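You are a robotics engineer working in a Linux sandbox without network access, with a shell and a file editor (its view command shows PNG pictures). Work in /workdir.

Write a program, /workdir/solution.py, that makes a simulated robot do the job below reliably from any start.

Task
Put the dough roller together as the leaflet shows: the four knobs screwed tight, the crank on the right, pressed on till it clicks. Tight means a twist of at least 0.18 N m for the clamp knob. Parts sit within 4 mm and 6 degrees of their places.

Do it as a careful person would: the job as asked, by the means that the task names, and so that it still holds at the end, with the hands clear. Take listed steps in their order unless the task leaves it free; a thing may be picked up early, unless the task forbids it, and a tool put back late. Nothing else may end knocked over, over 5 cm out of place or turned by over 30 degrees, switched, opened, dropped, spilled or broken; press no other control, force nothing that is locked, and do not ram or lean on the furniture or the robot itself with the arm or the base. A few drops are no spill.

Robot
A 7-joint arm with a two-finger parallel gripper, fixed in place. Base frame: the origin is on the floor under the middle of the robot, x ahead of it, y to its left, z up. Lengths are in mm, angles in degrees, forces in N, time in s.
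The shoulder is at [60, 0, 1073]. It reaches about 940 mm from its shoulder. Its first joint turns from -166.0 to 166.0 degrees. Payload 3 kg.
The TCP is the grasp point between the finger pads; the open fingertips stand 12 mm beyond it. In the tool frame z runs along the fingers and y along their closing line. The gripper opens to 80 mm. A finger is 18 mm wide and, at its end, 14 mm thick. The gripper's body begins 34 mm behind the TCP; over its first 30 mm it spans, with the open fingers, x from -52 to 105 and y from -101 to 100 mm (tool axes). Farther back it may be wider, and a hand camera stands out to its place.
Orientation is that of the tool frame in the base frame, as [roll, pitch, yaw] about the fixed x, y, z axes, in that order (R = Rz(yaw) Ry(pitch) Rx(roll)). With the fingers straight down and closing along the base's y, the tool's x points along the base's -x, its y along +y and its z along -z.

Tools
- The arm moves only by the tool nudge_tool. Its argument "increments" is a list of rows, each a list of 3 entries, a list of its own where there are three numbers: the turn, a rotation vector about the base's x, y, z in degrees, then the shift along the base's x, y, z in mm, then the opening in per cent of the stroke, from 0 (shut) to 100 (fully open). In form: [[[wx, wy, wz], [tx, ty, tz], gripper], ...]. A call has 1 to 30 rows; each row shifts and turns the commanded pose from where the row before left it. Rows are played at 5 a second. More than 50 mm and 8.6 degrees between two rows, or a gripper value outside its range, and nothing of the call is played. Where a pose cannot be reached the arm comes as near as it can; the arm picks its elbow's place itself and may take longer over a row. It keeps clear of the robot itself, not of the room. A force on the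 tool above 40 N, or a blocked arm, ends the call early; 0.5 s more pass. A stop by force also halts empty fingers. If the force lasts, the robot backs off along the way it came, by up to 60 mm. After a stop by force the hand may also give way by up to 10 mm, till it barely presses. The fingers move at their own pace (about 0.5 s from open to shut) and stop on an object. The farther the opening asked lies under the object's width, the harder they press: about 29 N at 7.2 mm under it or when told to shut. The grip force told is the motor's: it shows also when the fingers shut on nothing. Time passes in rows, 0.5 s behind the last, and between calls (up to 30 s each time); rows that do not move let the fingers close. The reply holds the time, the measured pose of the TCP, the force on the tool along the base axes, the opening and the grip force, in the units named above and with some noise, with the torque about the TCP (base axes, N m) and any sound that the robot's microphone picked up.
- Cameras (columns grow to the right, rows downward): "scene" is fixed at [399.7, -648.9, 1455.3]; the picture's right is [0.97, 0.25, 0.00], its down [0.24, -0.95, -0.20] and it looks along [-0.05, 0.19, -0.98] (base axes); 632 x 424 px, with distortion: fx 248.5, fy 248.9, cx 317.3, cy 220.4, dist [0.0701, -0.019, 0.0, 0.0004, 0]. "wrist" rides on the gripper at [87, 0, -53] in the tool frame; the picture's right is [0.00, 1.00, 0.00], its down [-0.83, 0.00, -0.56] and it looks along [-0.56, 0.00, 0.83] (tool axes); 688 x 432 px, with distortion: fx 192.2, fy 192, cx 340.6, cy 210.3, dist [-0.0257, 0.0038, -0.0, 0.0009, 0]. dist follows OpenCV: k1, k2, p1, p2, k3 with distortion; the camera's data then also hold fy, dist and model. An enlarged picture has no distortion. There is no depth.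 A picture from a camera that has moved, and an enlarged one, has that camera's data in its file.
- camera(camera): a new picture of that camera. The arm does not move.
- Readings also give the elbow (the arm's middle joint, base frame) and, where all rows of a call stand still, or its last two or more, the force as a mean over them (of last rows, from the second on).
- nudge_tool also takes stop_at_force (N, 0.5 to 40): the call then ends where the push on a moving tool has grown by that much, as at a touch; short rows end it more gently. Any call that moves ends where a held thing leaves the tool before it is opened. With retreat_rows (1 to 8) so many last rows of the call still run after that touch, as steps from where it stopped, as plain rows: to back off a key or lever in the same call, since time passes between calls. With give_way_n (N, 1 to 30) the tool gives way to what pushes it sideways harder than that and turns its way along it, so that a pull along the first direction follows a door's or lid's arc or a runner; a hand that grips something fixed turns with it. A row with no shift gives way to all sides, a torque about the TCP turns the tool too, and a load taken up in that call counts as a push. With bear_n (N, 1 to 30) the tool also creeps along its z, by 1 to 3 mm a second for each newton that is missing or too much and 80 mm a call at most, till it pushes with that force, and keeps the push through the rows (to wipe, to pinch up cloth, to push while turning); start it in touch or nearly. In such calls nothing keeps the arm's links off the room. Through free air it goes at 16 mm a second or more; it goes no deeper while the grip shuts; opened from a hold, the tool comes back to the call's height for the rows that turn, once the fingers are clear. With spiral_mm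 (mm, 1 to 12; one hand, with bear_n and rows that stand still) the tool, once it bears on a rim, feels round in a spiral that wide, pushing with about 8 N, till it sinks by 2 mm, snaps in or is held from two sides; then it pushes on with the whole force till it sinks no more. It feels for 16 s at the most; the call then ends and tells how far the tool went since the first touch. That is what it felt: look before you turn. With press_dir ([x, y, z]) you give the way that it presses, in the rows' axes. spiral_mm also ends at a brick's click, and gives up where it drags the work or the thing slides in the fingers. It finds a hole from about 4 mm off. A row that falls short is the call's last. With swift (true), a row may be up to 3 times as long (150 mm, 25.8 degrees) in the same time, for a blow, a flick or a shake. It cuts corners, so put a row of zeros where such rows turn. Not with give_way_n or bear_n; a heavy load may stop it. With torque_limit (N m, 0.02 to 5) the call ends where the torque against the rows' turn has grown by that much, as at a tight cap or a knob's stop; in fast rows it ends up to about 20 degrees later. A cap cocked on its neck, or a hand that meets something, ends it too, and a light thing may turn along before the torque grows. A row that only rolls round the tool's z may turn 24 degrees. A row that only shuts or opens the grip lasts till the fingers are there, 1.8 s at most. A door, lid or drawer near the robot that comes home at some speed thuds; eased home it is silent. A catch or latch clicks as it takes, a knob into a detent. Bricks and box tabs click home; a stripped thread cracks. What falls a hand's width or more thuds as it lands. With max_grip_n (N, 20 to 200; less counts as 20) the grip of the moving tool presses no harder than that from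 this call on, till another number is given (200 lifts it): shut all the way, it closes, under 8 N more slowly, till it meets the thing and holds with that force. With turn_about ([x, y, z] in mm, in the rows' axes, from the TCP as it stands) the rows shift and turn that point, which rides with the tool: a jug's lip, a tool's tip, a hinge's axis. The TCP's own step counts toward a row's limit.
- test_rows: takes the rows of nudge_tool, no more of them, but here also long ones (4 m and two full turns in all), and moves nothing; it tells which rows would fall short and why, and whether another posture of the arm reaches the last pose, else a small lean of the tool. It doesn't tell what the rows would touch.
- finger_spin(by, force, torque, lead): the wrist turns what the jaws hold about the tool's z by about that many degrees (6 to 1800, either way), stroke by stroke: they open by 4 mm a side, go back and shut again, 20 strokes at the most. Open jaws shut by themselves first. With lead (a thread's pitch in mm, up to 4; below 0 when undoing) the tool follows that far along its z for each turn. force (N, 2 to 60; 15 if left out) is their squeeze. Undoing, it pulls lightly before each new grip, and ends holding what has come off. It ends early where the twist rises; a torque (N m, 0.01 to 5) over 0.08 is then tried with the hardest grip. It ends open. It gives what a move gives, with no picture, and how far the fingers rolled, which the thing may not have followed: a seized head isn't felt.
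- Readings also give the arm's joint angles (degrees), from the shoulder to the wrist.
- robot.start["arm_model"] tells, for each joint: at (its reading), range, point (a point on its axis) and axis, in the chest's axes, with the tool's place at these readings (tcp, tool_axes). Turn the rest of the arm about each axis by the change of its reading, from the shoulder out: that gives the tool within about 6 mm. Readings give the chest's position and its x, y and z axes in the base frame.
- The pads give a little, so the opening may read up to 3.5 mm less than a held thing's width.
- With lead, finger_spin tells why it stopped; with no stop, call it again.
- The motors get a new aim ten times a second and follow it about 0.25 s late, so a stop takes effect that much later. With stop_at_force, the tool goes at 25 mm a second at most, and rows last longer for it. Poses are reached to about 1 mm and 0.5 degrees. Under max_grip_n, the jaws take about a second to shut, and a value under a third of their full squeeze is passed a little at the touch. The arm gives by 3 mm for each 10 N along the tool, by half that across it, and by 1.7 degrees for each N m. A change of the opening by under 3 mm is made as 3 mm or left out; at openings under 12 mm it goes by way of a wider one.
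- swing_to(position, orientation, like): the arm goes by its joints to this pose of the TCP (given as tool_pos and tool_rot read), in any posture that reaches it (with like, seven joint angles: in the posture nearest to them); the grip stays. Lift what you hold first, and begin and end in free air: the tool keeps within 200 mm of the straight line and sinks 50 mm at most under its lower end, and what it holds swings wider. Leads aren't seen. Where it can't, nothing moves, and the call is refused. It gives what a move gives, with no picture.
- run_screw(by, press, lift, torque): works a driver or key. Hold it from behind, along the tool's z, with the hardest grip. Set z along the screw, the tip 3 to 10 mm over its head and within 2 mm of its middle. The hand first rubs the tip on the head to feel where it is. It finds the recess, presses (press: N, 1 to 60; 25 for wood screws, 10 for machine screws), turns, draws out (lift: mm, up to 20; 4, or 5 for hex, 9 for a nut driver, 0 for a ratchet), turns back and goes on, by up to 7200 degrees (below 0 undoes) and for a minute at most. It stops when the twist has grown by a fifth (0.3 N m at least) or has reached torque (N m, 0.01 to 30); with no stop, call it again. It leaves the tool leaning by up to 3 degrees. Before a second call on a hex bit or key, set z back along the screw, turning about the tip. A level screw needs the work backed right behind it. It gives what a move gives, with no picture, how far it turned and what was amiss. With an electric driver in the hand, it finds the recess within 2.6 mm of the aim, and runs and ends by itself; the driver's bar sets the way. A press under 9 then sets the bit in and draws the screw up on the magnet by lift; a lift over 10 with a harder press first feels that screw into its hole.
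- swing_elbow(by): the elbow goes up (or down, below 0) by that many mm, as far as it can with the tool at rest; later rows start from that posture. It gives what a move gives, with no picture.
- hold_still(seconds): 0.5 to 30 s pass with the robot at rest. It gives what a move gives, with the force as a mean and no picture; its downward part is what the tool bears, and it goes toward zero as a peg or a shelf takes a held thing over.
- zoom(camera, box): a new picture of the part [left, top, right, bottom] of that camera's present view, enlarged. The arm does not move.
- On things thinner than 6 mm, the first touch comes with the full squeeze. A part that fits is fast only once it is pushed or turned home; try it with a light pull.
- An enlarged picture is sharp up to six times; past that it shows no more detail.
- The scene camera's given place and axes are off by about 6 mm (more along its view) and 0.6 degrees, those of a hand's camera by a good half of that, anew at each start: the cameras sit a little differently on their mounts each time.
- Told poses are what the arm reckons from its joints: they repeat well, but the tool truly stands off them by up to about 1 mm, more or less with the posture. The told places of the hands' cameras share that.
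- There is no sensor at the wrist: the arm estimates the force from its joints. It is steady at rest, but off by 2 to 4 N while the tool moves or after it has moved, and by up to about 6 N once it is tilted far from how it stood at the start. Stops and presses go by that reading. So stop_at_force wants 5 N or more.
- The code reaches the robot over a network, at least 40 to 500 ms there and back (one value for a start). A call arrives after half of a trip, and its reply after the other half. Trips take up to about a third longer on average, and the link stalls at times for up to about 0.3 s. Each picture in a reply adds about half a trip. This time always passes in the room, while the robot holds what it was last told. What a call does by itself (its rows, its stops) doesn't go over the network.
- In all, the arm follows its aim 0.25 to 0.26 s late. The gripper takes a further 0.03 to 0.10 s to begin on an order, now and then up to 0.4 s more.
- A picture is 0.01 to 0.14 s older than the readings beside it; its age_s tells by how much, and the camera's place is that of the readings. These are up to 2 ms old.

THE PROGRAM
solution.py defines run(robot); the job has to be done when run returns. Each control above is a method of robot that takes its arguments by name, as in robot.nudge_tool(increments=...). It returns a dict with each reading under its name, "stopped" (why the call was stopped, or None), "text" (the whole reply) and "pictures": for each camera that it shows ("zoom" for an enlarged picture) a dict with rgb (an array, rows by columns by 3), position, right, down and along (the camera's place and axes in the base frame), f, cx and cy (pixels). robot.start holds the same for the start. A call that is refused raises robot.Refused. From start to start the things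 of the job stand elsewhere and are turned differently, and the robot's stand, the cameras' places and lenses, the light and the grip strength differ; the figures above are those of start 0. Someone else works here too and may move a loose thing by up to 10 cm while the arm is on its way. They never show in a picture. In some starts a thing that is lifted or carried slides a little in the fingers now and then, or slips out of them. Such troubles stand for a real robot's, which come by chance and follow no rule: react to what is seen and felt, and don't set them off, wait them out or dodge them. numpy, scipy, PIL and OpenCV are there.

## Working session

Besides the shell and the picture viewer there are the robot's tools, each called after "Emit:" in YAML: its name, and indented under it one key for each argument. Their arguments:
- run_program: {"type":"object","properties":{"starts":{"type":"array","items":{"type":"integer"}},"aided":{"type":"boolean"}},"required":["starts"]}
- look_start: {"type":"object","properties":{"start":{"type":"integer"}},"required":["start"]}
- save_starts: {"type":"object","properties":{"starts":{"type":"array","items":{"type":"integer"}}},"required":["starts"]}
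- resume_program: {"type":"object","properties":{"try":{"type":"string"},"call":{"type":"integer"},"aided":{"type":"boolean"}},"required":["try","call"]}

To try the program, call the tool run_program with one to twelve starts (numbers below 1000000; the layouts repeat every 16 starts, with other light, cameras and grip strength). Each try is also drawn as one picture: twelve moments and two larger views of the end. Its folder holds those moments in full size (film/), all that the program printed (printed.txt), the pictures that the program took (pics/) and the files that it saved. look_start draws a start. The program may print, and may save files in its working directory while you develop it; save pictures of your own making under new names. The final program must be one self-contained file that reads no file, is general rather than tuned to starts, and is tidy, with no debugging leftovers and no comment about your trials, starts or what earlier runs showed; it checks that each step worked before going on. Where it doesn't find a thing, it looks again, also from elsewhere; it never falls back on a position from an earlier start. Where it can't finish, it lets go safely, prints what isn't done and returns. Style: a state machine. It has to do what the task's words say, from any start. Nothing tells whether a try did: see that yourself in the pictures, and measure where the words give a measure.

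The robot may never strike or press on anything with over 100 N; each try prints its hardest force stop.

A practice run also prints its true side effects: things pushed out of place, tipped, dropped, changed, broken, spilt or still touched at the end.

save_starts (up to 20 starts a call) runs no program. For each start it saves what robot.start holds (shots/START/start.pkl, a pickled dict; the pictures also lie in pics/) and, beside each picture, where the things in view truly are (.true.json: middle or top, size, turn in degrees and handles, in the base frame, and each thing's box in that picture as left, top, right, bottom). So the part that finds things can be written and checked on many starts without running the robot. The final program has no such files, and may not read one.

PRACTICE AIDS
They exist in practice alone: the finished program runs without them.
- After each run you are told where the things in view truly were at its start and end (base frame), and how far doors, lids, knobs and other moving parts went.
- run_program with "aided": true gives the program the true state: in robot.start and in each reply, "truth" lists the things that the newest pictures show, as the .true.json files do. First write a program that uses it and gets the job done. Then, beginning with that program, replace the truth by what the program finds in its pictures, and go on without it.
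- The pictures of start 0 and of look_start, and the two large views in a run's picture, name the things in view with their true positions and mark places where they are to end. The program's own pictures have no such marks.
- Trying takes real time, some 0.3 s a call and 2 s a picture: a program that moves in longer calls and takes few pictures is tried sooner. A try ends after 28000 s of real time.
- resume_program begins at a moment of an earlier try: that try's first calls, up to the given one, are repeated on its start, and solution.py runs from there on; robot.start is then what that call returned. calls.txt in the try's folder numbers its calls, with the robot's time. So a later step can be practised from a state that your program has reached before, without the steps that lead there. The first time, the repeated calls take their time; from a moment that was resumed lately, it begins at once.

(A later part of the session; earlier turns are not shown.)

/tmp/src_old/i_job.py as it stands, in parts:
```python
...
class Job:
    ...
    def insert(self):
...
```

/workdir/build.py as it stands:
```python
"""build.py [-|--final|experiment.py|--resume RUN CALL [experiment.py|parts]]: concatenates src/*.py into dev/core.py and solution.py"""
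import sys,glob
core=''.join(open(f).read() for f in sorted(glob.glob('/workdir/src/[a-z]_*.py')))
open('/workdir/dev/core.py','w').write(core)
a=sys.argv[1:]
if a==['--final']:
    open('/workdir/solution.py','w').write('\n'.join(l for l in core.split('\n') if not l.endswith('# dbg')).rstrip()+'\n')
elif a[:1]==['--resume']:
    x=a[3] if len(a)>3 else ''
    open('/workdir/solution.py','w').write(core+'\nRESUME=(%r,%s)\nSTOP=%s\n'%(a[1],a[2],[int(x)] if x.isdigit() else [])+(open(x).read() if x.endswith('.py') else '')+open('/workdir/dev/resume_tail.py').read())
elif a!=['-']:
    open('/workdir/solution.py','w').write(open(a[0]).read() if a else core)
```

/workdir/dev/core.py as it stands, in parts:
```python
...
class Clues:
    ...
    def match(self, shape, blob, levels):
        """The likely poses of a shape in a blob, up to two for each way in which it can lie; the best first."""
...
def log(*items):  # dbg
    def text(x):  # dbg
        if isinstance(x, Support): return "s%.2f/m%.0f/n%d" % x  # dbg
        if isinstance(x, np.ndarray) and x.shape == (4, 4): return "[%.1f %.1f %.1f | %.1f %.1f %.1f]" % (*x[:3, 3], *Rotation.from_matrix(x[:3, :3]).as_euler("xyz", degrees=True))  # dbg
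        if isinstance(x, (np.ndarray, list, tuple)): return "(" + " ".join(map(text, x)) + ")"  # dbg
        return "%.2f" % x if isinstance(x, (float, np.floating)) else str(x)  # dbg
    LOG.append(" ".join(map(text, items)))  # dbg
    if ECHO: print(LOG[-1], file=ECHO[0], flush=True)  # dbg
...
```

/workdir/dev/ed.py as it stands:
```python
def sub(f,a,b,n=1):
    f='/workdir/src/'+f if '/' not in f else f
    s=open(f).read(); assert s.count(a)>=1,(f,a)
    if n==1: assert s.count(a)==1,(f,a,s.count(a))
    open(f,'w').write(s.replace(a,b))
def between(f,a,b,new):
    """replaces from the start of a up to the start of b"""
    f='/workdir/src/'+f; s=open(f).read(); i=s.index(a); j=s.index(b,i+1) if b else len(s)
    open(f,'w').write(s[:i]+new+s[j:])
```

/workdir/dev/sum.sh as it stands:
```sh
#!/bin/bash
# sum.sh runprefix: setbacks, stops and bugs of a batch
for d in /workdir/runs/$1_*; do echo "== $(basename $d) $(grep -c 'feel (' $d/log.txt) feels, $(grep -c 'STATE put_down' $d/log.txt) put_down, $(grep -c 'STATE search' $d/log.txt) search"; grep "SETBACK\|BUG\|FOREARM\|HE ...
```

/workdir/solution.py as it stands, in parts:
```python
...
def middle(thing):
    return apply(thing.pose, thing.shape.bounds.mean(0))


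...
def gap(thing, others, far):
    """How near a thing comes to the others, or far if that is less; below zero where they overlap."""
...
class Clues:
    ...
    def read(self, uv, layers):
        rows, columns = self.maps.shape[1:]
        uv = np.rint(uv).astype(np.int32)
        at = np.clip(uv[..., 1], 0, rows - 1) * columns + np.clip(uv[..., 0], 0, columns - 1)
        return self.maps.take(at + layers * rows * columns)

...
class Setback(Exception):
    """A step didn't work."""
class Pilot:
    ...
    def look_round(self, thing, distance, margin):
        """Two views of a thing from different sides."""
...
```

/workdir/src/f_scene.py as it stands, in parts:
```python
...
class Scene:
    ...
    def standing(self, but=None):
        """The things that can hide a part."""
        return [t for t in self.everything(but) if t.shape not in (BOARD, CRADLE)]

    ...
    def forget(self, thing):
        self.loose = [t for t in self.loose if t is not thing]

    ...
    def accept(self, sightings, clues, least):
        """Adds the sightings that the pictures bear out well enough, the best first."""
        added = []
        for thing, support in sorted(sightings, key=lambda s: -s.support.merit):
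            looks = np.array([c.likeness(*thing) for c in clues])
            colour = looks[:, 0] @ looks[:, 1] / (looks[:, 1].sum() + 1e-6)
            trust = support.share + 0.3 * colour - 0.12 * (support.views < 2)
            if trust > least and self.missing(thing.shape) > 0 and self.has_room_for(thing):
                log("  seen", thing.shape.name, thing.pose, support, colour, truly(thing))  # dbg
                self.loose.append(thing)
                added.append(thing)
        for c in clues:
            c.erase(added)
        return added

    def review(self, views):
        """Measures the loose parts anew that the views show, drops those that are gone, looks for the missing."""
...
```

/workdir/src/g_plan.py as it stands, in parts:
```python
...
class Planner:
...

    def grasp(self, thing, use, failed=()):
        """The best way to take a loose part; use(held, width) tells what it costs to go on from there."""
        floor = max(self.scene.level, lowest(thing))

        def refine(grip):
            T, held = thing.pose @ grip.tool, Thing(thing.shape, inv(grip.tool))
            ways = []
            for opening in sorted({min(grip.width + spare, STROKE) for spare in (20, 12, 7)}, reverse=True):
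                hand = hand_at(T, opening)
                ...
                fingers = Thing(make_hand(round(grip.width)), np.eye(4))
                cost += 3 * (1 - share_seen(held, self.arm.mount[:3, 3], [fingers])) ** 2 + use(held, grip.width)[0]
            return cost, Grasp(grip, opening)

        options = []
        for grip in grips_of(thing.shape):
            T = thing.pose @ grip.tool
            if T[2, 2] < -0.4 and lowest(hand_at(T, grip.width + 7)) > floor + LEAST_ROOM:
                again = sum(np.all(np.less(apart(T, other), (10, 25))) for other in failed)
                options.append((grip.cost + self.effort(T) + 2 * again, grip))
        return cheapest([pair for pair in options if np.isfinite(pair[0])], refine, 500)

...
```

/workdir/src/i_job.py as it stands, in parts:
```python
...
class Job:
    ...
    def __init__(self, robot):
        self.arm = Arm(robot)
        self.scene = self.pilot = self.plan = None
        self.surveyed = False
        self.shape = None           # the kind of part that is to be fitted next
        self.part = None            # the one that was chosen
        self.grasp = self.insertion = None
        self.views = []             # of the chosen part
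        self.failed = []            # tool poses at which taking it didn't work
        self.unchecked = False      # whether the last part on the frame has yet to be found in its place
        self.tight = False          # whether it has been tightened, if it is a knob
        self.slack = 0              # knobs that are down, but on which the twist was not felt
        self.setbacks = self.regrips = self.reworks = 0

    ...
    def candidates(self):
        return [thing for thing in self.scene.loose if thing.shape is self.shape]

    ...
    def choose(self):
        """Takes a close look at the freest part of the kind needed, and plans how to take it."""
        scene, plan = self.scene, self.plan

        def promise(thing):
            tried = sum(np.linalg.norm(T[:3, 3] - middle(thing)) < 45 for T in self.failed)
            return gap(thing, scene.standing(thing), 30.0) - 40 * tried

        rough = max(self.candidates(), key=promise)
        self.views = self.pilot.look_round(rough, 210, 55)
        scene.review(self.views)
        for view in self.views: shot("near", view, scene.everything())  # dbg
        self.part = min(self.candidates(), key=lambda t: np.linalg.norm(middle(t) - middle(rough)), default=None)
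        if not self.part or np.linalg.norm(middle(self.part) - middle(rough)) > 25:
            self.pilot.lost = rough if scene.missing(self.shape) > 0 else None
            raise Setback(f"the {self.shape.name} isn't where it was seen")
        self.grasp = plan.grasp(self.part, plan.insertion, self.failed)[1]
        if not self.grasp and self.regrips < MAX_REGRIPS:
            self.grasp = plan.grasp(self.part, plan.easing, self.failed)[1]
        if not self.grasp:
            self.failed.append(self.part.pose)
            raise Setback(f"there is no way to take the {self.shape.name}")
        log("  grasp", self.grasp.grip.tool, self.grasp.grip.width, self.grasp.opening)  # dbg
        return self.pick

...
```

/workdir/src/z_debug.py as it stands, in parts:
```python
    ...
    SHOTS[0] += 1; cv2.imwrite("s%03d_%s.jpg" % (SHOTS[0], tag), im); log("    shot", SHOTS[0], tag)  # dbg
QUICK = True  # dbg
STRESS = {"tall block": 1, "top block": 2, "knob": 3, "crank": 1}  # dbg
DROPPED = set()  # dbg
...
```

Emit:
run_program:
  starts: [100,101,102,103,104,105]
  aided: true

```text
start 100: the program ran to its end; ended at 1424 s after 794 calls; force stops 0; side effects: none; picture: runs/048_start100/film.png
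truly, at the start (base frame, mm): roller frame middle [359.0, 354.0, 812.0], turned -49.0 degrees; drive roller middle [185.0, 587.0, 768.0], turned -55.0 degrees; plain roller middle [132.0, 648.0, 768.0], turned -55.0 degrees; tall bearing block middle [575.0, 250.0, 769.0], turned 70.0 degrees; top bearing block middle [478.0, 228.0, 758.0], turned -41.0 degrees; tall bearing block middle [652.0, 319.0, 769.0], turned -164.0 degrees; top bearing block middle [520.0, 192.0, 758.0], turned -41.0 degrees; clamp knob middle [544.0, 121.0, 758.0], turned -40.0 degrees; clamp knob middle [577.0, 97.0, 758.0], turned -41.0 degrees; clamp knob middle [586.0, 172.0, 758.0], turned -124.0 degrees; clamp knob middle [661.0, 168.0, 758.0], turned 45.0 degrees; crank middle [674.0, 204.0, 757.0], turned -12.0 degrees; roller cradle middle [163.0, 621.0, 747.0], turned -55.0 degrees
truly, at the end (base frame, mm): roller frame middle [358.0, 354.0, 812.0], turned -49.0 degrees; drive roller middle [364.0, 347.0, 815.0], turned 41.0 degrees; plain roller middle [359.0, 354.0, 857.0], turned 41.0 degrees; tall bearing block middle [301.0, 420.0, 836.0], turned -49.0 degrees; top bearing block middle [416.0, 287.0, 867.0], turned -49.0 degrees; tall bearing block middle [416.0, 287.0, 836.0], turned 131.0 degrees; top bearing block middle [301.0, 421.0, 867.0], turned 131.0 degrees; clamp knob middle [321.0, 438.0, 887.0], turned 138.0 degrees; clamp knob middle [395.0, 269.0, 893.0], turned -79.0 degrees; clamp knob middle [436.0, 305.0, 893.0], turned -145.0 degrees; clamp knob middle [280.0, 403.0, 893.0], turned 176.0 degrees; crank middle [451.0, 251.0, 788.0], turned 41.0 degrees; parts board middle [578.0, 221.0, 751.0], turned -41.0 degrees; leaflet middle [566.0, 778.0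, 873.0], turned -48.0 degrees
Setback: the tall block has slipped out of the fingers
Setback: the top block has slipped out of the fingers
Setback: the top block isn't home
Setback: the top block has slipped out of the fingers
Setback: the knob has slipped out of the fingers
Setback: the knob has slipped out of the fingers
Setback: the knob has slipped out of the fingers
Setback: the crank has slipped out of the fingers
The dough roller is assembled.
cpu 182 wall 1643

start 101: the program ran to its end; ended at 1523 s after 799 calls; force stops 0; side effects: wj knob1 on the floor; picture: runs/048_start101/film.png
truly, at the start (base frame, mm): roller frame middle [620.0, -30.0, 812.0], turned -97.0 degrees; drive roller middle [595.0, 193.0, 768.0], turned -82.0 degrees; plain roller middle [574.0, 271.0, 768.0], turned -82.0 degrees; tall bearing block middle [697.0, -266.0, 769.0], turned -95.0 degrees; top bearing block middle [556.0, -296.0, 758.0], turned -82.0 degrees; tall bearing block middle [658.0, -377.0, 769.0], turned 33.0 degrees; top bearing block middle [618.0, -267.0, 758.0], turned -176.0 degrees; clamp knob middle [509.0, -350.0, 758.0], turned 3.0 degrees; clamp knob middle [515.0, -440.0, 758.0], turned -90.0 degrees; clamp knob middle [573.0, -386.0, 758.0], turned -90.0 degrees; clamp knob middle [625.0, -454.0, 758.0], turned 33.0 degrees; crank middle [720.0, -443.0, 756.0], turned -121.0 degrees; parts board middle [610.0, -360.0, 751.0], turned -90.0 degrees
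truly, at the end (base frame, mm): roller frame middle [620.0, -30.0, 812.0], turned -97.0 degrees; drive roller middle [619.0, -40.0, 815.0], turned 173.0 degrees; plain roller middle [619.0, -31.0, 857.0], turned 173.0 degrees; tall bearing block middle [630.0, 57.0, 836.0], turned -97.0 degrees; top bearing block middle [609.0, -118.0, 867.0], turned -97.0 degrees; tall bearing block middle [609.0, -118.0, 836.0], turned -97.0 degrees; top bearing block middle [630.0, 57.0, 867.0], turned -97.0 degrees; clamp knob middle [604.0, 60.0, 893.0], turned 83.0 degrees; clamp knob middle [583.0, -115.0, 893.0], turned 99.0 degrees; clamp knob middle [637.0, -121.0, 887.0], turned -169.0 degrees; crank middle [720.0, -443.0, 756.0], turned -121.0 degrees; leaflet middle [978.0, -88.0, 873.0], turned -90.0 degrees; roller cradle middle [590.0, 234.0, 747.0], turned -82.0 degrees
Setback: the tall block has slipped out of the fingers
Setback: the top block has slipped out of the fingers
Setback: the top block has slipped out of the fingers
Setback: the knob has slipped out of the fingers
Setback: the knob has moved
Setback: the knob has slipped out of the fingers
Setback: the knob has slipped out of the fingers
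Setback: the knob isn't where it was seen
Setback: there is no view of the knob
Setback: there is no view of the knob
Setback: there is no view of the knob
Setback: there is no view of the knob
Setback: there is no view of the knob
Setback: there is no view of the knob
Setback: there is no view of the knob
Setback: there is no view of the knob
Setback: there is no view of the knob
Setback: there is no view of the knob
Setback: there is no view of the knob
Setback: there is no view of the knob
Setback: there is no view of the knob
Setback: there is no view of the knob
Setback: there is no view of the knob
Not done: fitting 1 x knob, fitting 1 x crank.
cpu 248 wall 1723

start 102: the program ran to its end; ended at 2322 s after 1137 calls; force stops 0; side effects: wj knob2 on the floor; picture: runs/048_start102/film.png
truly, at the start (base frame, mm): roller frame middle [460.0, -390.0, 812.0], turned -158.0 degrees; drive roller middle [670.0, -260.0, 768.0], turned -133.0 degrees; plain roller middle [717.0, -195.0, 768.0], turned -133.0 degrees; tall bearing block middle [240.0, -657.0, 769.0], turned 40.0 degrees; top bearing block middle [290.0, -530.0, 758.0], turned -96.0 degrees; tall bearing block middle [327.0, -752.0, 765.0], turned 90.0 degrees; top bearing block middle [223.0, -555.0, 758.0], turned -135.0 degrees; clamp knob middle [162.0, -566.0, 758.0], turned -135.0 degrees; clamp knob middle [114.0, -610.0, 758.0], turned -56.0 degrees; clamp knob middle [289.0, -637.0, 758.0], turned 106.0 degrees; clamp knob middle [165.0, -646.0, 758.0], turned -135.0 degrees; crank middle [235.0, -709.0, 784.0], turned -45.0 degrees; roller cradle middle [698.0, -231.0, 747.0], turned -132.0 degrees
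truly, at the end (base frame, mm): 
Setback: the tall block has slipped out of the fingers
Setback: the top block has slipped out of the fingers
Setback: the top block has slipped out of the fingers
Setback: the knob has slipped out of the fingers
Setback: the knob has slipped out of the fingers
Setback: the fingers didn't close on the knob
Setback: the knob has slipped out of the fingers
Setback: no knob is to be seen
Setback: no knob is to be seen
Setback: no knob is to be seen
Setback: the knob isn't where it was seen
Setback: the knob isn't where it was seen
Setback: the knob has moved
Setback: no knob is to be seen
Not done: fitting 1 x knob, fitting 1 x crank.
cpu 558 wall 2596

start 103: the program ran to its end; ended at 1249 s after 667 calls; force stops 0; side effects: none; picture: runs/048_start103/film.png
truly, at the start (base frame, mm): roller frame middle [519.0, -430.0, 812.0], turned 51.0 degrees; drive roller middle [735.0, -265.0, 768.0], turned -140.0 degrees; plain roller middle [790.0, -206.0, 768.0], turned -140.0 degrees; tall bearing block middle [421.0, -605.0, 769.0], turned -56.0 degrees; top bearing block middle [368.0, -552.0, 758.0], turned -135.0 degrees; tall bearing block middle [488.0, -748.0, 748.0], turned -136.0 degrees; top bearing block middle [329.0, -590.0, 758.0], turned -135.0 degrees; clamp knob middle [268.0, -602.0, 758.0], turned -135.0 degrees; clamp knob middle [202.0, -638.0, 758.0], turned -16.0 degrees; clamp knob middle [309.0, -643.0, 758.0], turned -135.0 degrees; clamp knob middle [237.0, -707.0, 750.0], turned -57.0 degrees; crank middle [301.0, -778.0, 752.0], turned -11.0 degrees
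truly, at the end (base frame, mm): roller frame middle [519.0, -430.0, 812.0], turned 51.0 degrees; drive roller middle [525.0, -423.0, 815.0], turned -39.0 degrees; plain roller middle [519.0, -429.0, 857.0], turned 141.0 degrees; tall bearing block middle [575.0, -361.0, 836.0], turned -129.0 degrees; top bearing block middle [575.0, -361.0, 867.0], turned 51.0 degrees; tall bearing block middle [464.0, -498.0, 836.0], turned 51.0 degrees; top bearing block middle [464.0, -498.0, 867.0], turned -129.0 degrees; clamp knob middle [443.0, -481.0, 887.0], turned -161.0 degrees; clamp knob middle [595.0, -379.0, 893.0], turned -172.0 degrees; clamp knob middle [485.0, -515.0, 893.0], turned -83.0 degrees; clamp knob middle [55.0, -151.0, 58.0], turned -171.0 degrees; crank middle [301.0, -778.0, 752.0], turned -11.0 degrees; leaflet middle [917.0, -633.0, 873.0], turned -143.0 degrees; parts board middle [354.0, -651.0, 751.0], turned -135.0 degrees; roller cradle middle [766.0, -240.0, 747.0], turned -140.0 degrees
truly, parts that move: kitchen light switch slides from 0 (shut) to 4 (open) mm: -0 at the start, -0 to -0 on the way, -0 at the end
Setback: the tall block has slipped out of the fingers
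Setback: the top block has slipped out of the fingers
Setback: the top block has slipped out of the fingers
Setback: the knob has slipped out of the fingers
Setback: the knob didn't catch the thread
Setback: the knob has slipped out of the fingers
Setback: the knob has slipped out of the fingers
Setback: there is no view of the knob
Setback: there is no view of the knob
Setback: there is no view of the knob
Setback: there is no view of the knob
Setback: there is no view of the knob
Setback: there is no view of the knob
Setback: there is no view of the knob
Setback: there is no view of the knob
Setback: there is no view of the knob
Setback: there is no view of the knob
Setback: there is no view of the knob
Setback: there is no view of the knob
Setback: there is no view of the knob
Setback: there is no view of the knob
Setback: there is no view of the knob
Setback: there is no view of the knob
Not done: fitting 1 x knob, fitting 1 x crank.
cpu 176 wall 1496

start 104: the program ran to its end; ended at 1432 s after 789 calls; force stops 0; side effects: none; picture: runs/048_start104/film.png
truly, at the start (base frame, mm): roller frame middle [127.0, 584.0, 812.0], turned 164.0 degrees; drive roller middle [-100.0, 591.0, 768.0], turned -12.0 degrees; plain roller middle [-180.0, 599.0, 768.0], turned -12.0 degrees; tall bearing block middle [485.0, 716.0, 769.0], turned -155.0 degrees; top bearing block middle [377.0, 496.0, 758.0], turned -166.0 degrees; tall bearing block middle [372.0, 676.0, 769.0], turned -65.0 degrees; top bearing block middle [412.0, 581.0, 758.0], turned 63.0 degrees; clamp knob middle [481.0, 505.0, 758.0], turned -2.0 degrees; clamp knob middle [535.0, 504.0, 758.0], turned -2.0 degrees; clamp knob middle [490.0, 607.0, 758.0], turned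 81.0 degrees; clamp knob middle [537.0, 562.0, 758.0], turned -2.0 degrees; crank middle [551.0, 675.0, 755.0], turned -100.0 degrees; parts board middle [458.0, 601.0, 751.0], turned -2.0 degrees
truly, at the end (base frame, mm): roller frame middle [127.0, 584.0, 812.0], turned 165.0 degrees; drive roller middle [118.0, 588.0, 815.0], turned 75.0 degrees; plain roller middle [128.0, 584.0, 857.0], turned -105.0 degrees; tall bearing block middle [212.0, 561.0, 836.0], turned -15.0 degrees; top bearing block middle [212.0, 561.0, 867.0], turned 164.0 degrees; tall bearing block middle [43.0, 608.0, 836.0], turned -16.0 degrees; top bearing block middle [43.0, 608.0, 867.0], turned 164.0 degrees; clamp knob middle [219.0, 587.0, 893.0], turned -165.0 degrees; clamp knob middle [736.0, 581.0, 752.0], turned -65.0 degrees; clamp knob middle [35.0, 582.0, 893.0], turned -130.0 degrees; clamp knob middle [205.0, 535.0, 887.0], turned 93.0 degrees; crank middle [551.0, 675.0, 755.0], turned -100.0 degrees; leaflet middle [222.0, 993.0, 873.0], turned -1.0 degrees; roller cradle middle [-140.0, 600.0, 747.0], turned -12.0 degrees
truly, parts that move: kitchen light switch slides from 0 (shut) to 4 (open) mm: -0 at the start, -0 to -0 on the way, -0 at the end
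Setback: the tall block has slipped out of the fingers
Setback: the top block has slipped out of the fingers
Setback: the top block has slipped out of the fingers
Setback: the knob has slipped out of the fingers
Setback: the knob has slipped out of the fingers
Setback: the knob has slipped out of the fingers
Setback: there is no way to take the knob
Setback: there is no way to take the knob
Setback: there is no way to take the knob
Setback: there is no way to take the knob
Setback: there is no way to take the knob
Setback: there is no way to take the knob
Setback: there is no way to take the knob
Setback: there is no way to take the knob
Setback: there is no way to take the knob
Setback: there is no way to take the knob
Setback: there is no way to take the knob
Setback: there is no way to take the knob
Setback: there is no way to take the knob
Setback: there is no way to take the knob
Setback: there is no way to take the knob
Setback: there is no way to take the knob
Setback: there is no way to take the knob
Not done: fitting 1 x knob, fitting 1 x crank.
cpu 252 wall 1629

start 105: the program ran to its end; ended at 2111 s after 979 calls; force stops 0; side effects: wj knob0 on the floor; picture: runs/048_start105/film.png
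truly, at the start (base frame, mm): roller frame middle [348.0, -435.0, 812.0], turned 19.0 degrees; drive roller middle [591.0, -337.0, 768.0], turned -130.0 degrees; plain roller middle [635.0, -270.0, 768.0], turned -130.0 degrees; tall bearing block middle [271.0, -667.0, 769.0], turned -133.0 degrees; top bearing block middle [183.0, -586.0, 758.0], turned -133.0 degrees; tall bearing block middle [195.0, -711.0, 769.0], turned -138.0 degrees; top bearing block middle [291.0, -762.0, 756.0], turned 92.0 degrees; clamp knob middle [124.0, -611.0, 758.0], turned -138.0 degrees; clamp knob middle [48.0, -679.0, 758.0], turned -133.0 degrees; clamp knob middle [128.0, -679.0, 758.0], turned -133.0 degrees; clamp knob middle [99.0, -718.0, 758.0], turned -171.0 degrees; crank middle [163.0, -779.0, 784.0], turned -43.0 degrees; parts board middle [172.0, -685.0, 751.0], turned -133.0 degrees
truly, at the end (base frame, mm): roller frame middle [347.0, -435.0, 812.0], turned 18.0 degrees; drive roller middle [357.0, -432.0, 815.0], turned -72.0 degrees; plain roller middle [348.0, -435.0, 857.0], turned 109.0 degrees; tall bearing block middle [264.0, -463.0, 836.0], turned -161.0 degrees; top bearing block middle [264.0, -463.0, 867.0], turned -161.0 degrees; tall bearing block middle [430.0, -407.0, 836.0], turned 19.0 degrees; top bearing block middle [430.0, -407.0, 867.0], turned -162.0 degrees; clamp knob middle [272.0, -488.0, 887.0], turned 64.0 degrees; clamp knob middle [439.0, -433.0, 893.0], turned -160.0 degrees; clamp knob middle [134.0, -591.0, 760.0], turned -81.0 degrees; crank middle [163.0, -779.0, 784.0], turned -43.0 degrees; leaflet middle [638.0, -752.0, 873.0], turned -129.0 degrees; parts board middle [173.0, -685.0, 751.0], turned -133.0 degrees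; roller cradle middle [617.0, -307.0, 747.0], turned -130.0 degrees
truly, parts that move: kitchen light switch slides from 0 (shut) to 4 (open) mm: -0 at the start, -0 to -0 on the way, -0 at the end
Setback: the tall block has slipped out of the fingers
Setback: the top block has slipped out of the fingers
Setback: the top block has slipped out of the fingers
Setback: the knob has slipped out of the fingers
Setback: the knob isn't where it was seen
Setback: the knob isn't where it was seen
Setback: the knob has slipped out of the fingers
Setback: there is no way to take the knob
Setback: there is no way to take the knob
Setback: there is no way to take the knob
Setback: there is no way to take the knob
Setback: there is no way to take the knob
Setback: there is no way to take the knob
Setback: there is no way to take the knob
Setback: the knob has slipped out of the fingers
Setback: the knob isn't where it was seen
Setback: the knob has slipped out of the fingers
Setback: the knob isn't where it was seen
Setback: the knob isn't where it was seen
Setback: the knob isn't where it was seen
Setback: the knob isn't where it was seen
Setback: the knob isn't where it was seen
Setback: the knob isn't where it was seen
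Not done: fitting 2 x knob, fitting 1 x crank.
cpu 465 wall 2225
```

```bash
cd /workdir; grep -n "DROP\|SETBACK\|seen knob\|STATE \(put_down\|search\|lift\|tighten\)\|  grasp\|gripped" runs/048_start105/log.txt | awk '/knob has slipped/{f=1} f' | cut -c1-150 | head -150
```

```text
482:SETBACK the knob has slipped out of the fingers
487:STATE search 764.20 cpu 94 wall 774
492:  seen knob [127.6 -679.1 758.2 | 0.1 0.0 -12.7] s0.87/m108/n2 0.82 err(-0.4 -0.1 0.2)
493:  seen knob [98.4 -717.7 758.4 | 0.2 0.2 8.8] s0.86/m107/n2 0.88 err(-0.6 0.3 0.4)
494:  seen knob [48.3 -679.2 758.4 | -0.5 0.1 -12.2] s0.85/m103/n2 0.84 err(0.3 -0.2 0.4)
503:  seen knob [127.5 -679.0 758.2 | -0.3 -0.4 -11.8] s0.88/m173/n3 0.63 err(-0.5 0.0 0.2)
504:  seen knob [98.4 -717.5 758.0 | 0.2 -0.0 5.1] s0.88/m172/n3 0.67 err(-0.6 0.5 0.0)
505:  seen knob [48.3 -679.0 758.1 | 0.1 0.1 -12.4] s0.86/m137/n3 0.63 err(0.3 -0.0 0.1)
506:  seen knob [448.1 -86.9 758.0 | 87.9 80.0 -47.8] s0.50/m5/n1 0.96 err(320.1 592.1 -0.0)
516:  seen knob [98.8 -717.6 758.4 | -0.4 0.2 8.8] s0.84/m105/n2 0.96 err(-0.2 0.4 0.4)
517:  seen knob [48.4 -679.0 758.6 | -0.2 0.5 -12.6] s0.85/m104/n2 0.91 err(0.4 0.0 0.6)
518:  seen knob [127.9 -678.9 758.3 | -0.1 -0.2 -14.1] s0.87/m58/n1 0.94 err(-0.1 0.1 0.3)
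521:  grasp [-0.0 -0.0 6.0 | 180.0 0.0 45.0] 25.50 45.50
528:  gripped (-0.49 0.17 0.62) 24.20 of 25.50
529:STATE lift 850.40 cpu 118 wall 851
551:STATE tighten 884.70 cpu 122 wall 919
572:SETBACK the knob isn't where it was seen
577:STATE search 1048.90 cpu 128 wall 1185
581:  seen knob [184.4 166.5 758.3 | 97.6 80.0 -56.6] s0.53/m10/n1 0.96 err(-87.6 654.5 -128.7)
590:SETBACK the knob isn't where it was seen
595:STATE search 1086.70 cpu 143 wall 1226
608:  seen knob [98.5 -717.4 758.1 | -0.1 -0.4 9.3] s0.89/m178/n3 0.60 err(-0.5 0.6 0.1)
609:  seen knob [127.6 -679.1 757.8 | -0.1 -0.7 -6.4] s0.87/m172/n3 0.62 err(-0.4 -0.1 -0.2)
619:  seen knob [98.7 -717.5 758.5 | -0.2 0.0 9.2] s0.92/m121/n2 0.88 err(-0.3 0.5 0.5)
620:  seen knob [127.9 -678.9 758.5 | -0.1 0.1 16.7] s0.90/m120/n2 0.94 err(-0.1 0.1 0.5)
621:  seen knob [33.1 -568.6 757.7 | 178.5 89.3 174.8] s0.64/m9/n1 0.99 err(-94.9 110.4 -0.3)
624:  grasp [0.0 0.0 6.0 | -180.0 0.0 -112.5] 25.50 45.50
631:  gripped (-0.33 0.72 0.84) 23.50 of 25.50
632:STATE lift 1182.60 cpu 177 wall 1321
634:  DROP [97.5 -719.0 852.3 | -13.7 14.2 8.9]
636:SETBACK the knob has slipped out of the fingers
641:STATE search 1191.50 cpu 177 wall 1331
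646:  seen knob [127.7 -678.8 758.4 | 0.4 0.3 16.7] s0.80/m95/n2 0.76 err(-0.3 0.2 0.4)
647:  seen knob [69.6 -752.3 752.7 | 90.2 81.0 -63.1] s0.75/m76/n2 0.76 err(0.6 0.7 0.7)
656:  seen knob [127.7 -678.9 758.1 | -0.3 -0.3 17.4] s0.89/m177/n3 0.57 err(-0.3 0.1 0.1)
657:  seen knob [69.4 -752.3 751.9 | 81.2 82.4 -72.7] s0.73/m126/n3 0.77 err(0.4 0.7 -0.1)
668:  seen knob [127.8 -678.8 758.2 | 0.2 0.2 17.4] s0.83/m98/n2 0.92 err(-0.2 0.2 0.2)
669:  seen knob [69.6 -752.6 751.9 | 81.4 89.0 -72.3] s0.75/m49/n2 0.93 err(0.6 0.4 -0.1)
672:  grasp [-0.0 0.0 6.0 | 180.0 0.0 157.5] 25.50 45.50
679:  gripped (-0.23 -0.17 0.26) 24.90 of 25.50
680:STATE lift 1273.80 cpu 206 wall 1420
702:STATE tighten 1303.30 cpu 209 wall 1470
710:  seen knob [69.8 -752.3 751.9 | 92.9 82.1 -60.6] s0.82/m92/n2 0.77 err(0.8 0.7 -0.1)
713:SETBACK there is no way to take the knob
722:  seen knob [69.4 -752.6 752.6 | 91.4 83.1 -62.2] s0.87/m109/n2 0.88 err(0.4 0.4 0.6)
725:SETBACK there is no way to take the knob
734:  seen knob [69.1 -752.7 752.3 | 89.6 83.0 -64.3] s0.82/m93/n2 0.91 err(0.1 0.3 0.3)
737:SETBACK there is no way to take the knob
747:  seen knob [69.7 -752.5 751.7 | 137.5 89.8 -17.0] s0.80/m82/n2 0.77 err(0.7 0.5 -0.3)
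750:SETBACK there is no way to take the knob
759:  seen knob [69.7 -752.5 751.9 | 91.4 79.6 -62.2] s0.83/m94/n2 0.86 err(0.7 0.5 -0.1)
762:SETBACK there is no way to take the knob
771:  seen knob [69.7 -752.4 753.0 | 91.2 82.5 -62.9] s0.86/m106/n2 0.87 err(0.7 0.6 1.0)
774:SETBACK there is no way to take the knob
783:  seen knob [69.0 -752.6 752.1 | 86.8 82.8 -67.1] s0.84/m91/n2 0.90 err(-0.0 0.4 0.1)
786:SETBACK there is no way to take the knob
795:  seen knob [69.3 -752.1 753.8 | 95.5 85.2 -59.2] s0.78/m77/n2 0.77 err(0.3 0.9 1.8)
798:  grasp [-9.0 0.0 0.0 | -90.0 0.0 -90.0] 20.00 40.00
805:  gripped (0.46 0.19 0.02) 19.50 of 20.00
806:STATE lift 1446.60 cpu 225 wall 1579
808:  DROP [70.8 -749.0 854.5 | -164.3 69.2 43.5]
810:SETBACK the knob has slipped out of the fingers
815:STATE search 1455.70 cpu 225 wall 1589
820:  seen knob [152.7 -640.9 759.7 | 102.9 88.5 -101.0] s0.85/m85/n2 0.74 err(0.7 1.1 -0.3)
829:  seen knob [152.2 -641.2 760.4 | 89.1 79.0 -115.2] s0.80/m119/n3 0.66 err(0.2 0.8 0.4)
830:  seen knob [448.0 -86.6 758.0 | 94.7 -80.0 128.8] s0.49/m4/n1 0.99 err(9.0 346.4 -135.0)
840:  seen knob [152.2 -641.3 760.7 | 92.7 82.7 -110.9] s0.87/m98/n2 0.84 err(0.2 0.7 0.7)
843:  grasp [-7.0 0.0 2.0 | 180.0 -90.0 0.0] 25.50 37.50
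850:  gripped (0.01 0.28 0.71) 24.10 of 25.50
851:STATE lift 1541.30 cpu 254 wall 1671
858:STATE put_down 1544.70 cpu 256 wall 1677
870:SETBACK the knob isn't where it was seen
875:STATE search 1589.00 cpu 264 wall 1719
887:  seen knob [133.0 -590.0 759.8 | -90.2 80.3 96.0] s0.77/m132/n3 0.65 err(0.0 -0.0 -0.2)
897:  seen knob [133.3 -590.8 760.2 | 92.5 84.8 -81.0] s0.78/m79/n2 0.82 err(0.3 -0.8 0.2)
900:  grasp [-7.0 0.0 2.0 | 0.0 90.0 0.0] 25.50 45.50
907:  gripped (-0.70 -1.11 0.80) 23.90 of 25.50
908:STATE lift 1680.70 cpu 301 wall 1812
911:SETBACK the knob has slipped out of the fingers
916:STATE search 1684.20 cpu 301 wall 1815
921:  seen knob [133.7 -590.8 760.1 | 90.5 79.3 -81.3] s0.80/m87/n2 0.76 err(-0.3 0.2 0.1)
930:  seen knob [133.7 -590.5 760.0 | 92.6 69.0 -79.5] s0.77/m130/n3 0.59 err(-0.3 0.5 0.0)
931:  seen knob [447.7 -86.4 757.9 | -96.8 80.0 -53.2] s0.52/m7/n1 0.99 err(8.7 346.6 -135.1)
943:SETBACK the knob isn't where it was seen
948:STATE search 1753.00 cpu 333 wall 1889
960:  seen knob [133.6 -590.4 759.5 | 93.0 79.2 -77.6] s0.79/m140/n3 0.60 err(-0.4 0.6 -0.5)
961:  seen knob [448.3 -87.7 758.1 | -96.8 -79.9 -39.6] s0.54/m9/n1 0.99 err(9.3 345.3 -134.9)
973:SETBACK the knob isn't where it was seen
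978:STATE search 1828.60 cpu 362 wall 1960
990:  seen knob [133.6 -590.5 760.1 | 96.9 80.0 -73.3] s0.77/m130/n3 0.61 err(-0.4 0.5 0.1)
991:  seen knob [450.6 -89.6 758.0 | -0.1 89.3 -135.4] s0.51/m7/n1 0.94 err(11.6 343.4 -135.0)
1003:SETBACK the knob isn't where it was seen
1008:STATE search 1902.20 cpu 395 wall 2033
1020:  seen knob [133.8 -590.6 760.0 | 93.0 70.4 -78.5] s0.79/m136/n3 0.61 err(-0.2 0.4 -0.0)
1021:  seen knob [448.7 -87.7 758.0 | -177.7 -89.3 41.3] s0.49/m3/n1 0.99 err(9.7 345.3 -135.0)
1033:SETBACK the knob isn't where it was seen
1038:STATE search 1974.90 cpu 423 wall 2104
1050:  seen knob [133.6 -590.4 759.8 | -174.8 89.4 13.8] s0.77/m129/n3 0.59 err(-0.4 0.6 -0.2)
1051:  seen knob [448.8 -87.6 758.1 | -94.4 -69.8 -43.0] s0.52/m7/n1 0.99 err(9.8 345.4 -134.9)
1063:SETBACK the knob isn't where it was seen
1068:STATE search 2033.30 cpu 441 wall 2157
1080:  seen knob [133.4 -590.5 759.8 | -86.5 81.2 101.4] s0.78/m134/n3 0.62 err(-0.6 0.5 -0.2)
1081:  seen knob [448.6 -87.9 757.9 | -96.9 80.0 -53.0] s0.52/m6/n1 0.99 err(9.6 345.1 -135.1)
1093:SETBACK the knob isn't where it was seen
```

```bash
cd /workdir; python3 - <<'EOF'
import re,glob,collections,numpy as np
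D=collections.defaultdict(list)
for f in glob.glob('runs/03[29]*/log.txt')+glob.glob('runs/04[68]*/log.txt'):
    for l in open(f):
        m=re.match(r'  seen (.*?) \[.*\] s([\d.]+)/m(-?\d+)/n(\d) (\S+) err\((\S+) (\S+) (\S+)\)',l)
        if m:
            e=np.linalg.norm([float(x) for x in m.groups()[5:]])
            D[m[1],e<8].append((int(m[3]),float(m[2]),int(m[4]),float(m[5]),round(e)))
for k in sorted(D): print(k,len(D[k]),sorted(D[k])[:9] if k[1] else sorted(D[k])[::max(1,len(D[k])//9)])
EOF
dev/sum.sh 048 | grep -v "slipped\|no view\|no way\|isn't where" | cut -c1-140 | uniq -c
```

```text
('crank', np.True_) 211 [(64, 0.75, 1, 0.9, 2), (66, 0.65, 1, 0.78, 3), (68, 0.67, 1, 0.93, 5), (71, 0.63, 1, 0.98, 1), (77, 0.76, 1, 0.98, 1), (81, 0.66, 1, 0.94, 1), (85, 0.76, 1, 0.91, 1), (92, 0.69, 1, 0.92, 1), (94, 0.77, 1, 0.92, 1)]
('drive roller', np.True_) 52 [(302, 0.61, 2, 0.8, 3), (306, 0.61, 2, 0.71, 1), (361, 0.64, 2, 0.78, 1), (447, 0.68, 2, 0.73, 1), (460, 0.69, 2, 0.72, 1), (467, 0.61, 3, 0.8, 1), (473, 0.7, 2, 0.67, 2), (481, 0.7, 2, 0.71, 1), (490, 0.71, 2, 0.7, 1)]
('knob', np.False_) 25 [(3, 0.49, 1, 0.99, 329), (4, 0.49, 1, 0.98, 635), (5, 0.5, 1, 0.96, 673), (7, 0.51, 1, 0.94, 369), (7, 0.52, 1, 0.99, 372), (9, 0.54, 1, 0.99, 371), (10, 0.53, 1, 0.96, 673), (14, 0.56, 1, 0.78, 365), (59, 0.88, 1, 0.91, 22), (73, 0.89, 2, 0.89, 60), (90, 0.87, 2, 0.94, 60), (105, 0.84, 2, 0.89, 22), (117, 0.9, 2, 0.83, 22)]
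('knob', np.True_) 743 [(0, 0.45, 2, 0.73, 5), (1, 0.45, 2, 0.75, 4), (3, 0.46, 2, 0.74, 5), (4, 0.46, 2, 0.79, 3), (5, 0.47, 2, 0.75, 4), (6, 0.47, 2, 0.79, 3), (7, 0.48, 2, 0.78, 3), (8, 0.48, 2, 0.8, 4), (10, 0.48, 2, 0.75, 4)]
('plain roller', np.True_) 80 [(184, 0.61, 2, 0.82, 2), (236, 0.6, 2, 0.66, 3), (256, 0.61, 2, 0.86, 1), (264, 0.65, 2, 0.83, 1), (264, 0.65, 2, 0.83, 1), (268, 0.58, 3, 0.85, 1), (271, 0.61, 2, 0.85, 4), (278, 0.64, 2, 0.85, 1), (283, 0.62, 2, 0.73, 1)]
('tall block', np.True_) 150 [(92, 0.59, 2, 0.87, 5), (157, 0.97, 1, 1.0, 2), (160, 0.96, 1, 1.0, 1), (166, 0.96, 1, 1.0, 1), (188, 0.72, 2, 1.0, 3), (192, 0.7, 2, 1.0, 1), (216, 0.98, 1, 1.0, 0), (232, 0.76, 2, 0.98, 1), (234, 0.81, 2, 1.0, 1)]
('top block', np.False_) 1 [(344, 0.93, 2, 0.85, 35)]
('top block', np.True_) 241 [(109, 0.83, 1, 0.96, 2), (122, 0.8, 1, 0.88, 2), (151, 0.9, 1, 0.91, 1), (159, 0.97, 1, 1.0, 2), (162, 0.97, 1, 0.88, 5), (167, 0.9, 1, 0.91, 3), (167, 0.96, 1, 0.87, 1), (168, 0.95, 1, 0.88, 1), (179, 0.92, 1, 0.94, 0)]
      1 == 048_start100 9 feels, 3 put_down, 7 search
      1   HEARD heard: thud
      1 SETBACK the top block isn't home
      4   HEARD heard: thud
      1 == 048_start101 3 feels, 4 put_down, 9 search
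      3   HEARD heard: thud
      1 SETBACK the knob has moved
      1   HEARD heard: thud
      1   HEARD heard: thud, thud
      1   HEARD heard: thud
      1 == 048_start102 11 feels, 4 put_down, 13 search
      5   HEARD heard: thud
      1 SETBACK the fingers didn't close on the knob
      1   FOREARM 14.17 (-66.40 47.30 -4.50 106.00 -16.30 2.30 27.30)
      1   HEARD heard: thud
      1   HEARD heard: thud, thud, thud, thud
      3 SETBACK no knob is to be seen
      4 swing refused
      1 SETBACK the knob has moved
      1 swing refused
      1 SETBACK no knob is to be seen
      1 == 048_start103 1 feels, 2 put_down, 6 search
      1   FOREARM 3.17 (-78.30 81.40 32.50 50.50 -43.20 26.70 -173.50)
      1   HEARD heard: thud
      1 swing refused
      1   HEARD heard: thud
      1 SETBACK the knob didn't catch the thread
      3   HEARD heard: thud
      1 == 048_start104 15 feels, 1 put_down, 6 search
      1 swing refused
      1   HEARD heard: thud
      1 swing refused
      3   HEARD heard: thud
      1 swing refused
      1   HEARD heard: thud
      1 swing refused
      1 == 048_start105 0 feels, 2 put_down, 15 search
      1   HEARD heard: thud, thud, thud
      1 swing refused
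      2   HEARD heard: thud
      1   FOREARM 11.91 (-82.90 41.60 0.90 108.40 -10.80 23.50 -48.90)
      1   FOREARM 18.04 (-81.10 35.90 -1.70 120.40 4.60 17.10 86.60)
```

```bash
cd /workdir; cat > /tmp/e.py <<'EOF'
import sys; sys.path.insert(0,'/workdir/dev')
from ed import *
sub('f_scene.py','0.12 * (support.views < 2)','0.18 * (support.views < 2)')
between('i_job.py','        rough = max(self.candidates(), key=promise)','        scene.review(self.views)','''        rough = max(self.candidates(), key=promise)
        self.failed.append(rough.pose)
        try:
            self.views = self.pilot.look_round(rough, 210, 55)
        except Setback:
            scene.forget(rough)
            raise
''')
sub('i_job.py','''            self.failed.append(self.part.pose)
            raise Setback(f"there is no way''','''            raise Setback(f"there is no way''')
s=open('/workdir/src/i_job.py').read()
s=s.replace("self.failed = []            # tool poses at which taking it didn't work","self.tried = []             # poses of parts and of the tool at the attempts so far")
s=s.replace("self.failed","self.tried")
s=s.replace('''            tried = sum(np.linalg.norm(T[:3, 3] - middle(thing)) < 45 for T in self.tried)
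            return gap(thing, scene.standing(thing), 30.0) - 40 * tried''','''            attempts = sum(np.linalg.norm(T[:3, 3] - middle(thing)) < 45 for T in self.tried)
            return gap(thing, scene.standing(thing), 30.0) - 40 * attempts''')
open('/workdir/src/i_job.py','w').write(s)
sub('g_plan.py','def grasp(self, thing, use, failed=()):','def grasp(self, thing, use, tried=()):')
sub('g_plan.py','for other in failed)','for other in tried)')
sub('z_debug.py','QUICK = True','QUICK = False')
sub('z_debug.py','STRESS = {"tall block": 1, "top block": 2, "knob": 3, "crank": 1}','STRESS = {}')
EOF
python3 /tmp/e.py; grep -n "failed" src/*; python3 build.py --final; python3 dev/lint.py; python3 -c "import solution"; grep -n "dbg\|QUICK\|stress\|log(" solution.py; wc -l solution.py; cp solution.py dev/final_v4.py
```

```text
long lines []
undefined set()
open/dbg []
604:    L = np.log(cv2.GaussianBlur(rgb.astype(np.float32), (0, 0), 1.0) + 6)
2188 solution.py
```

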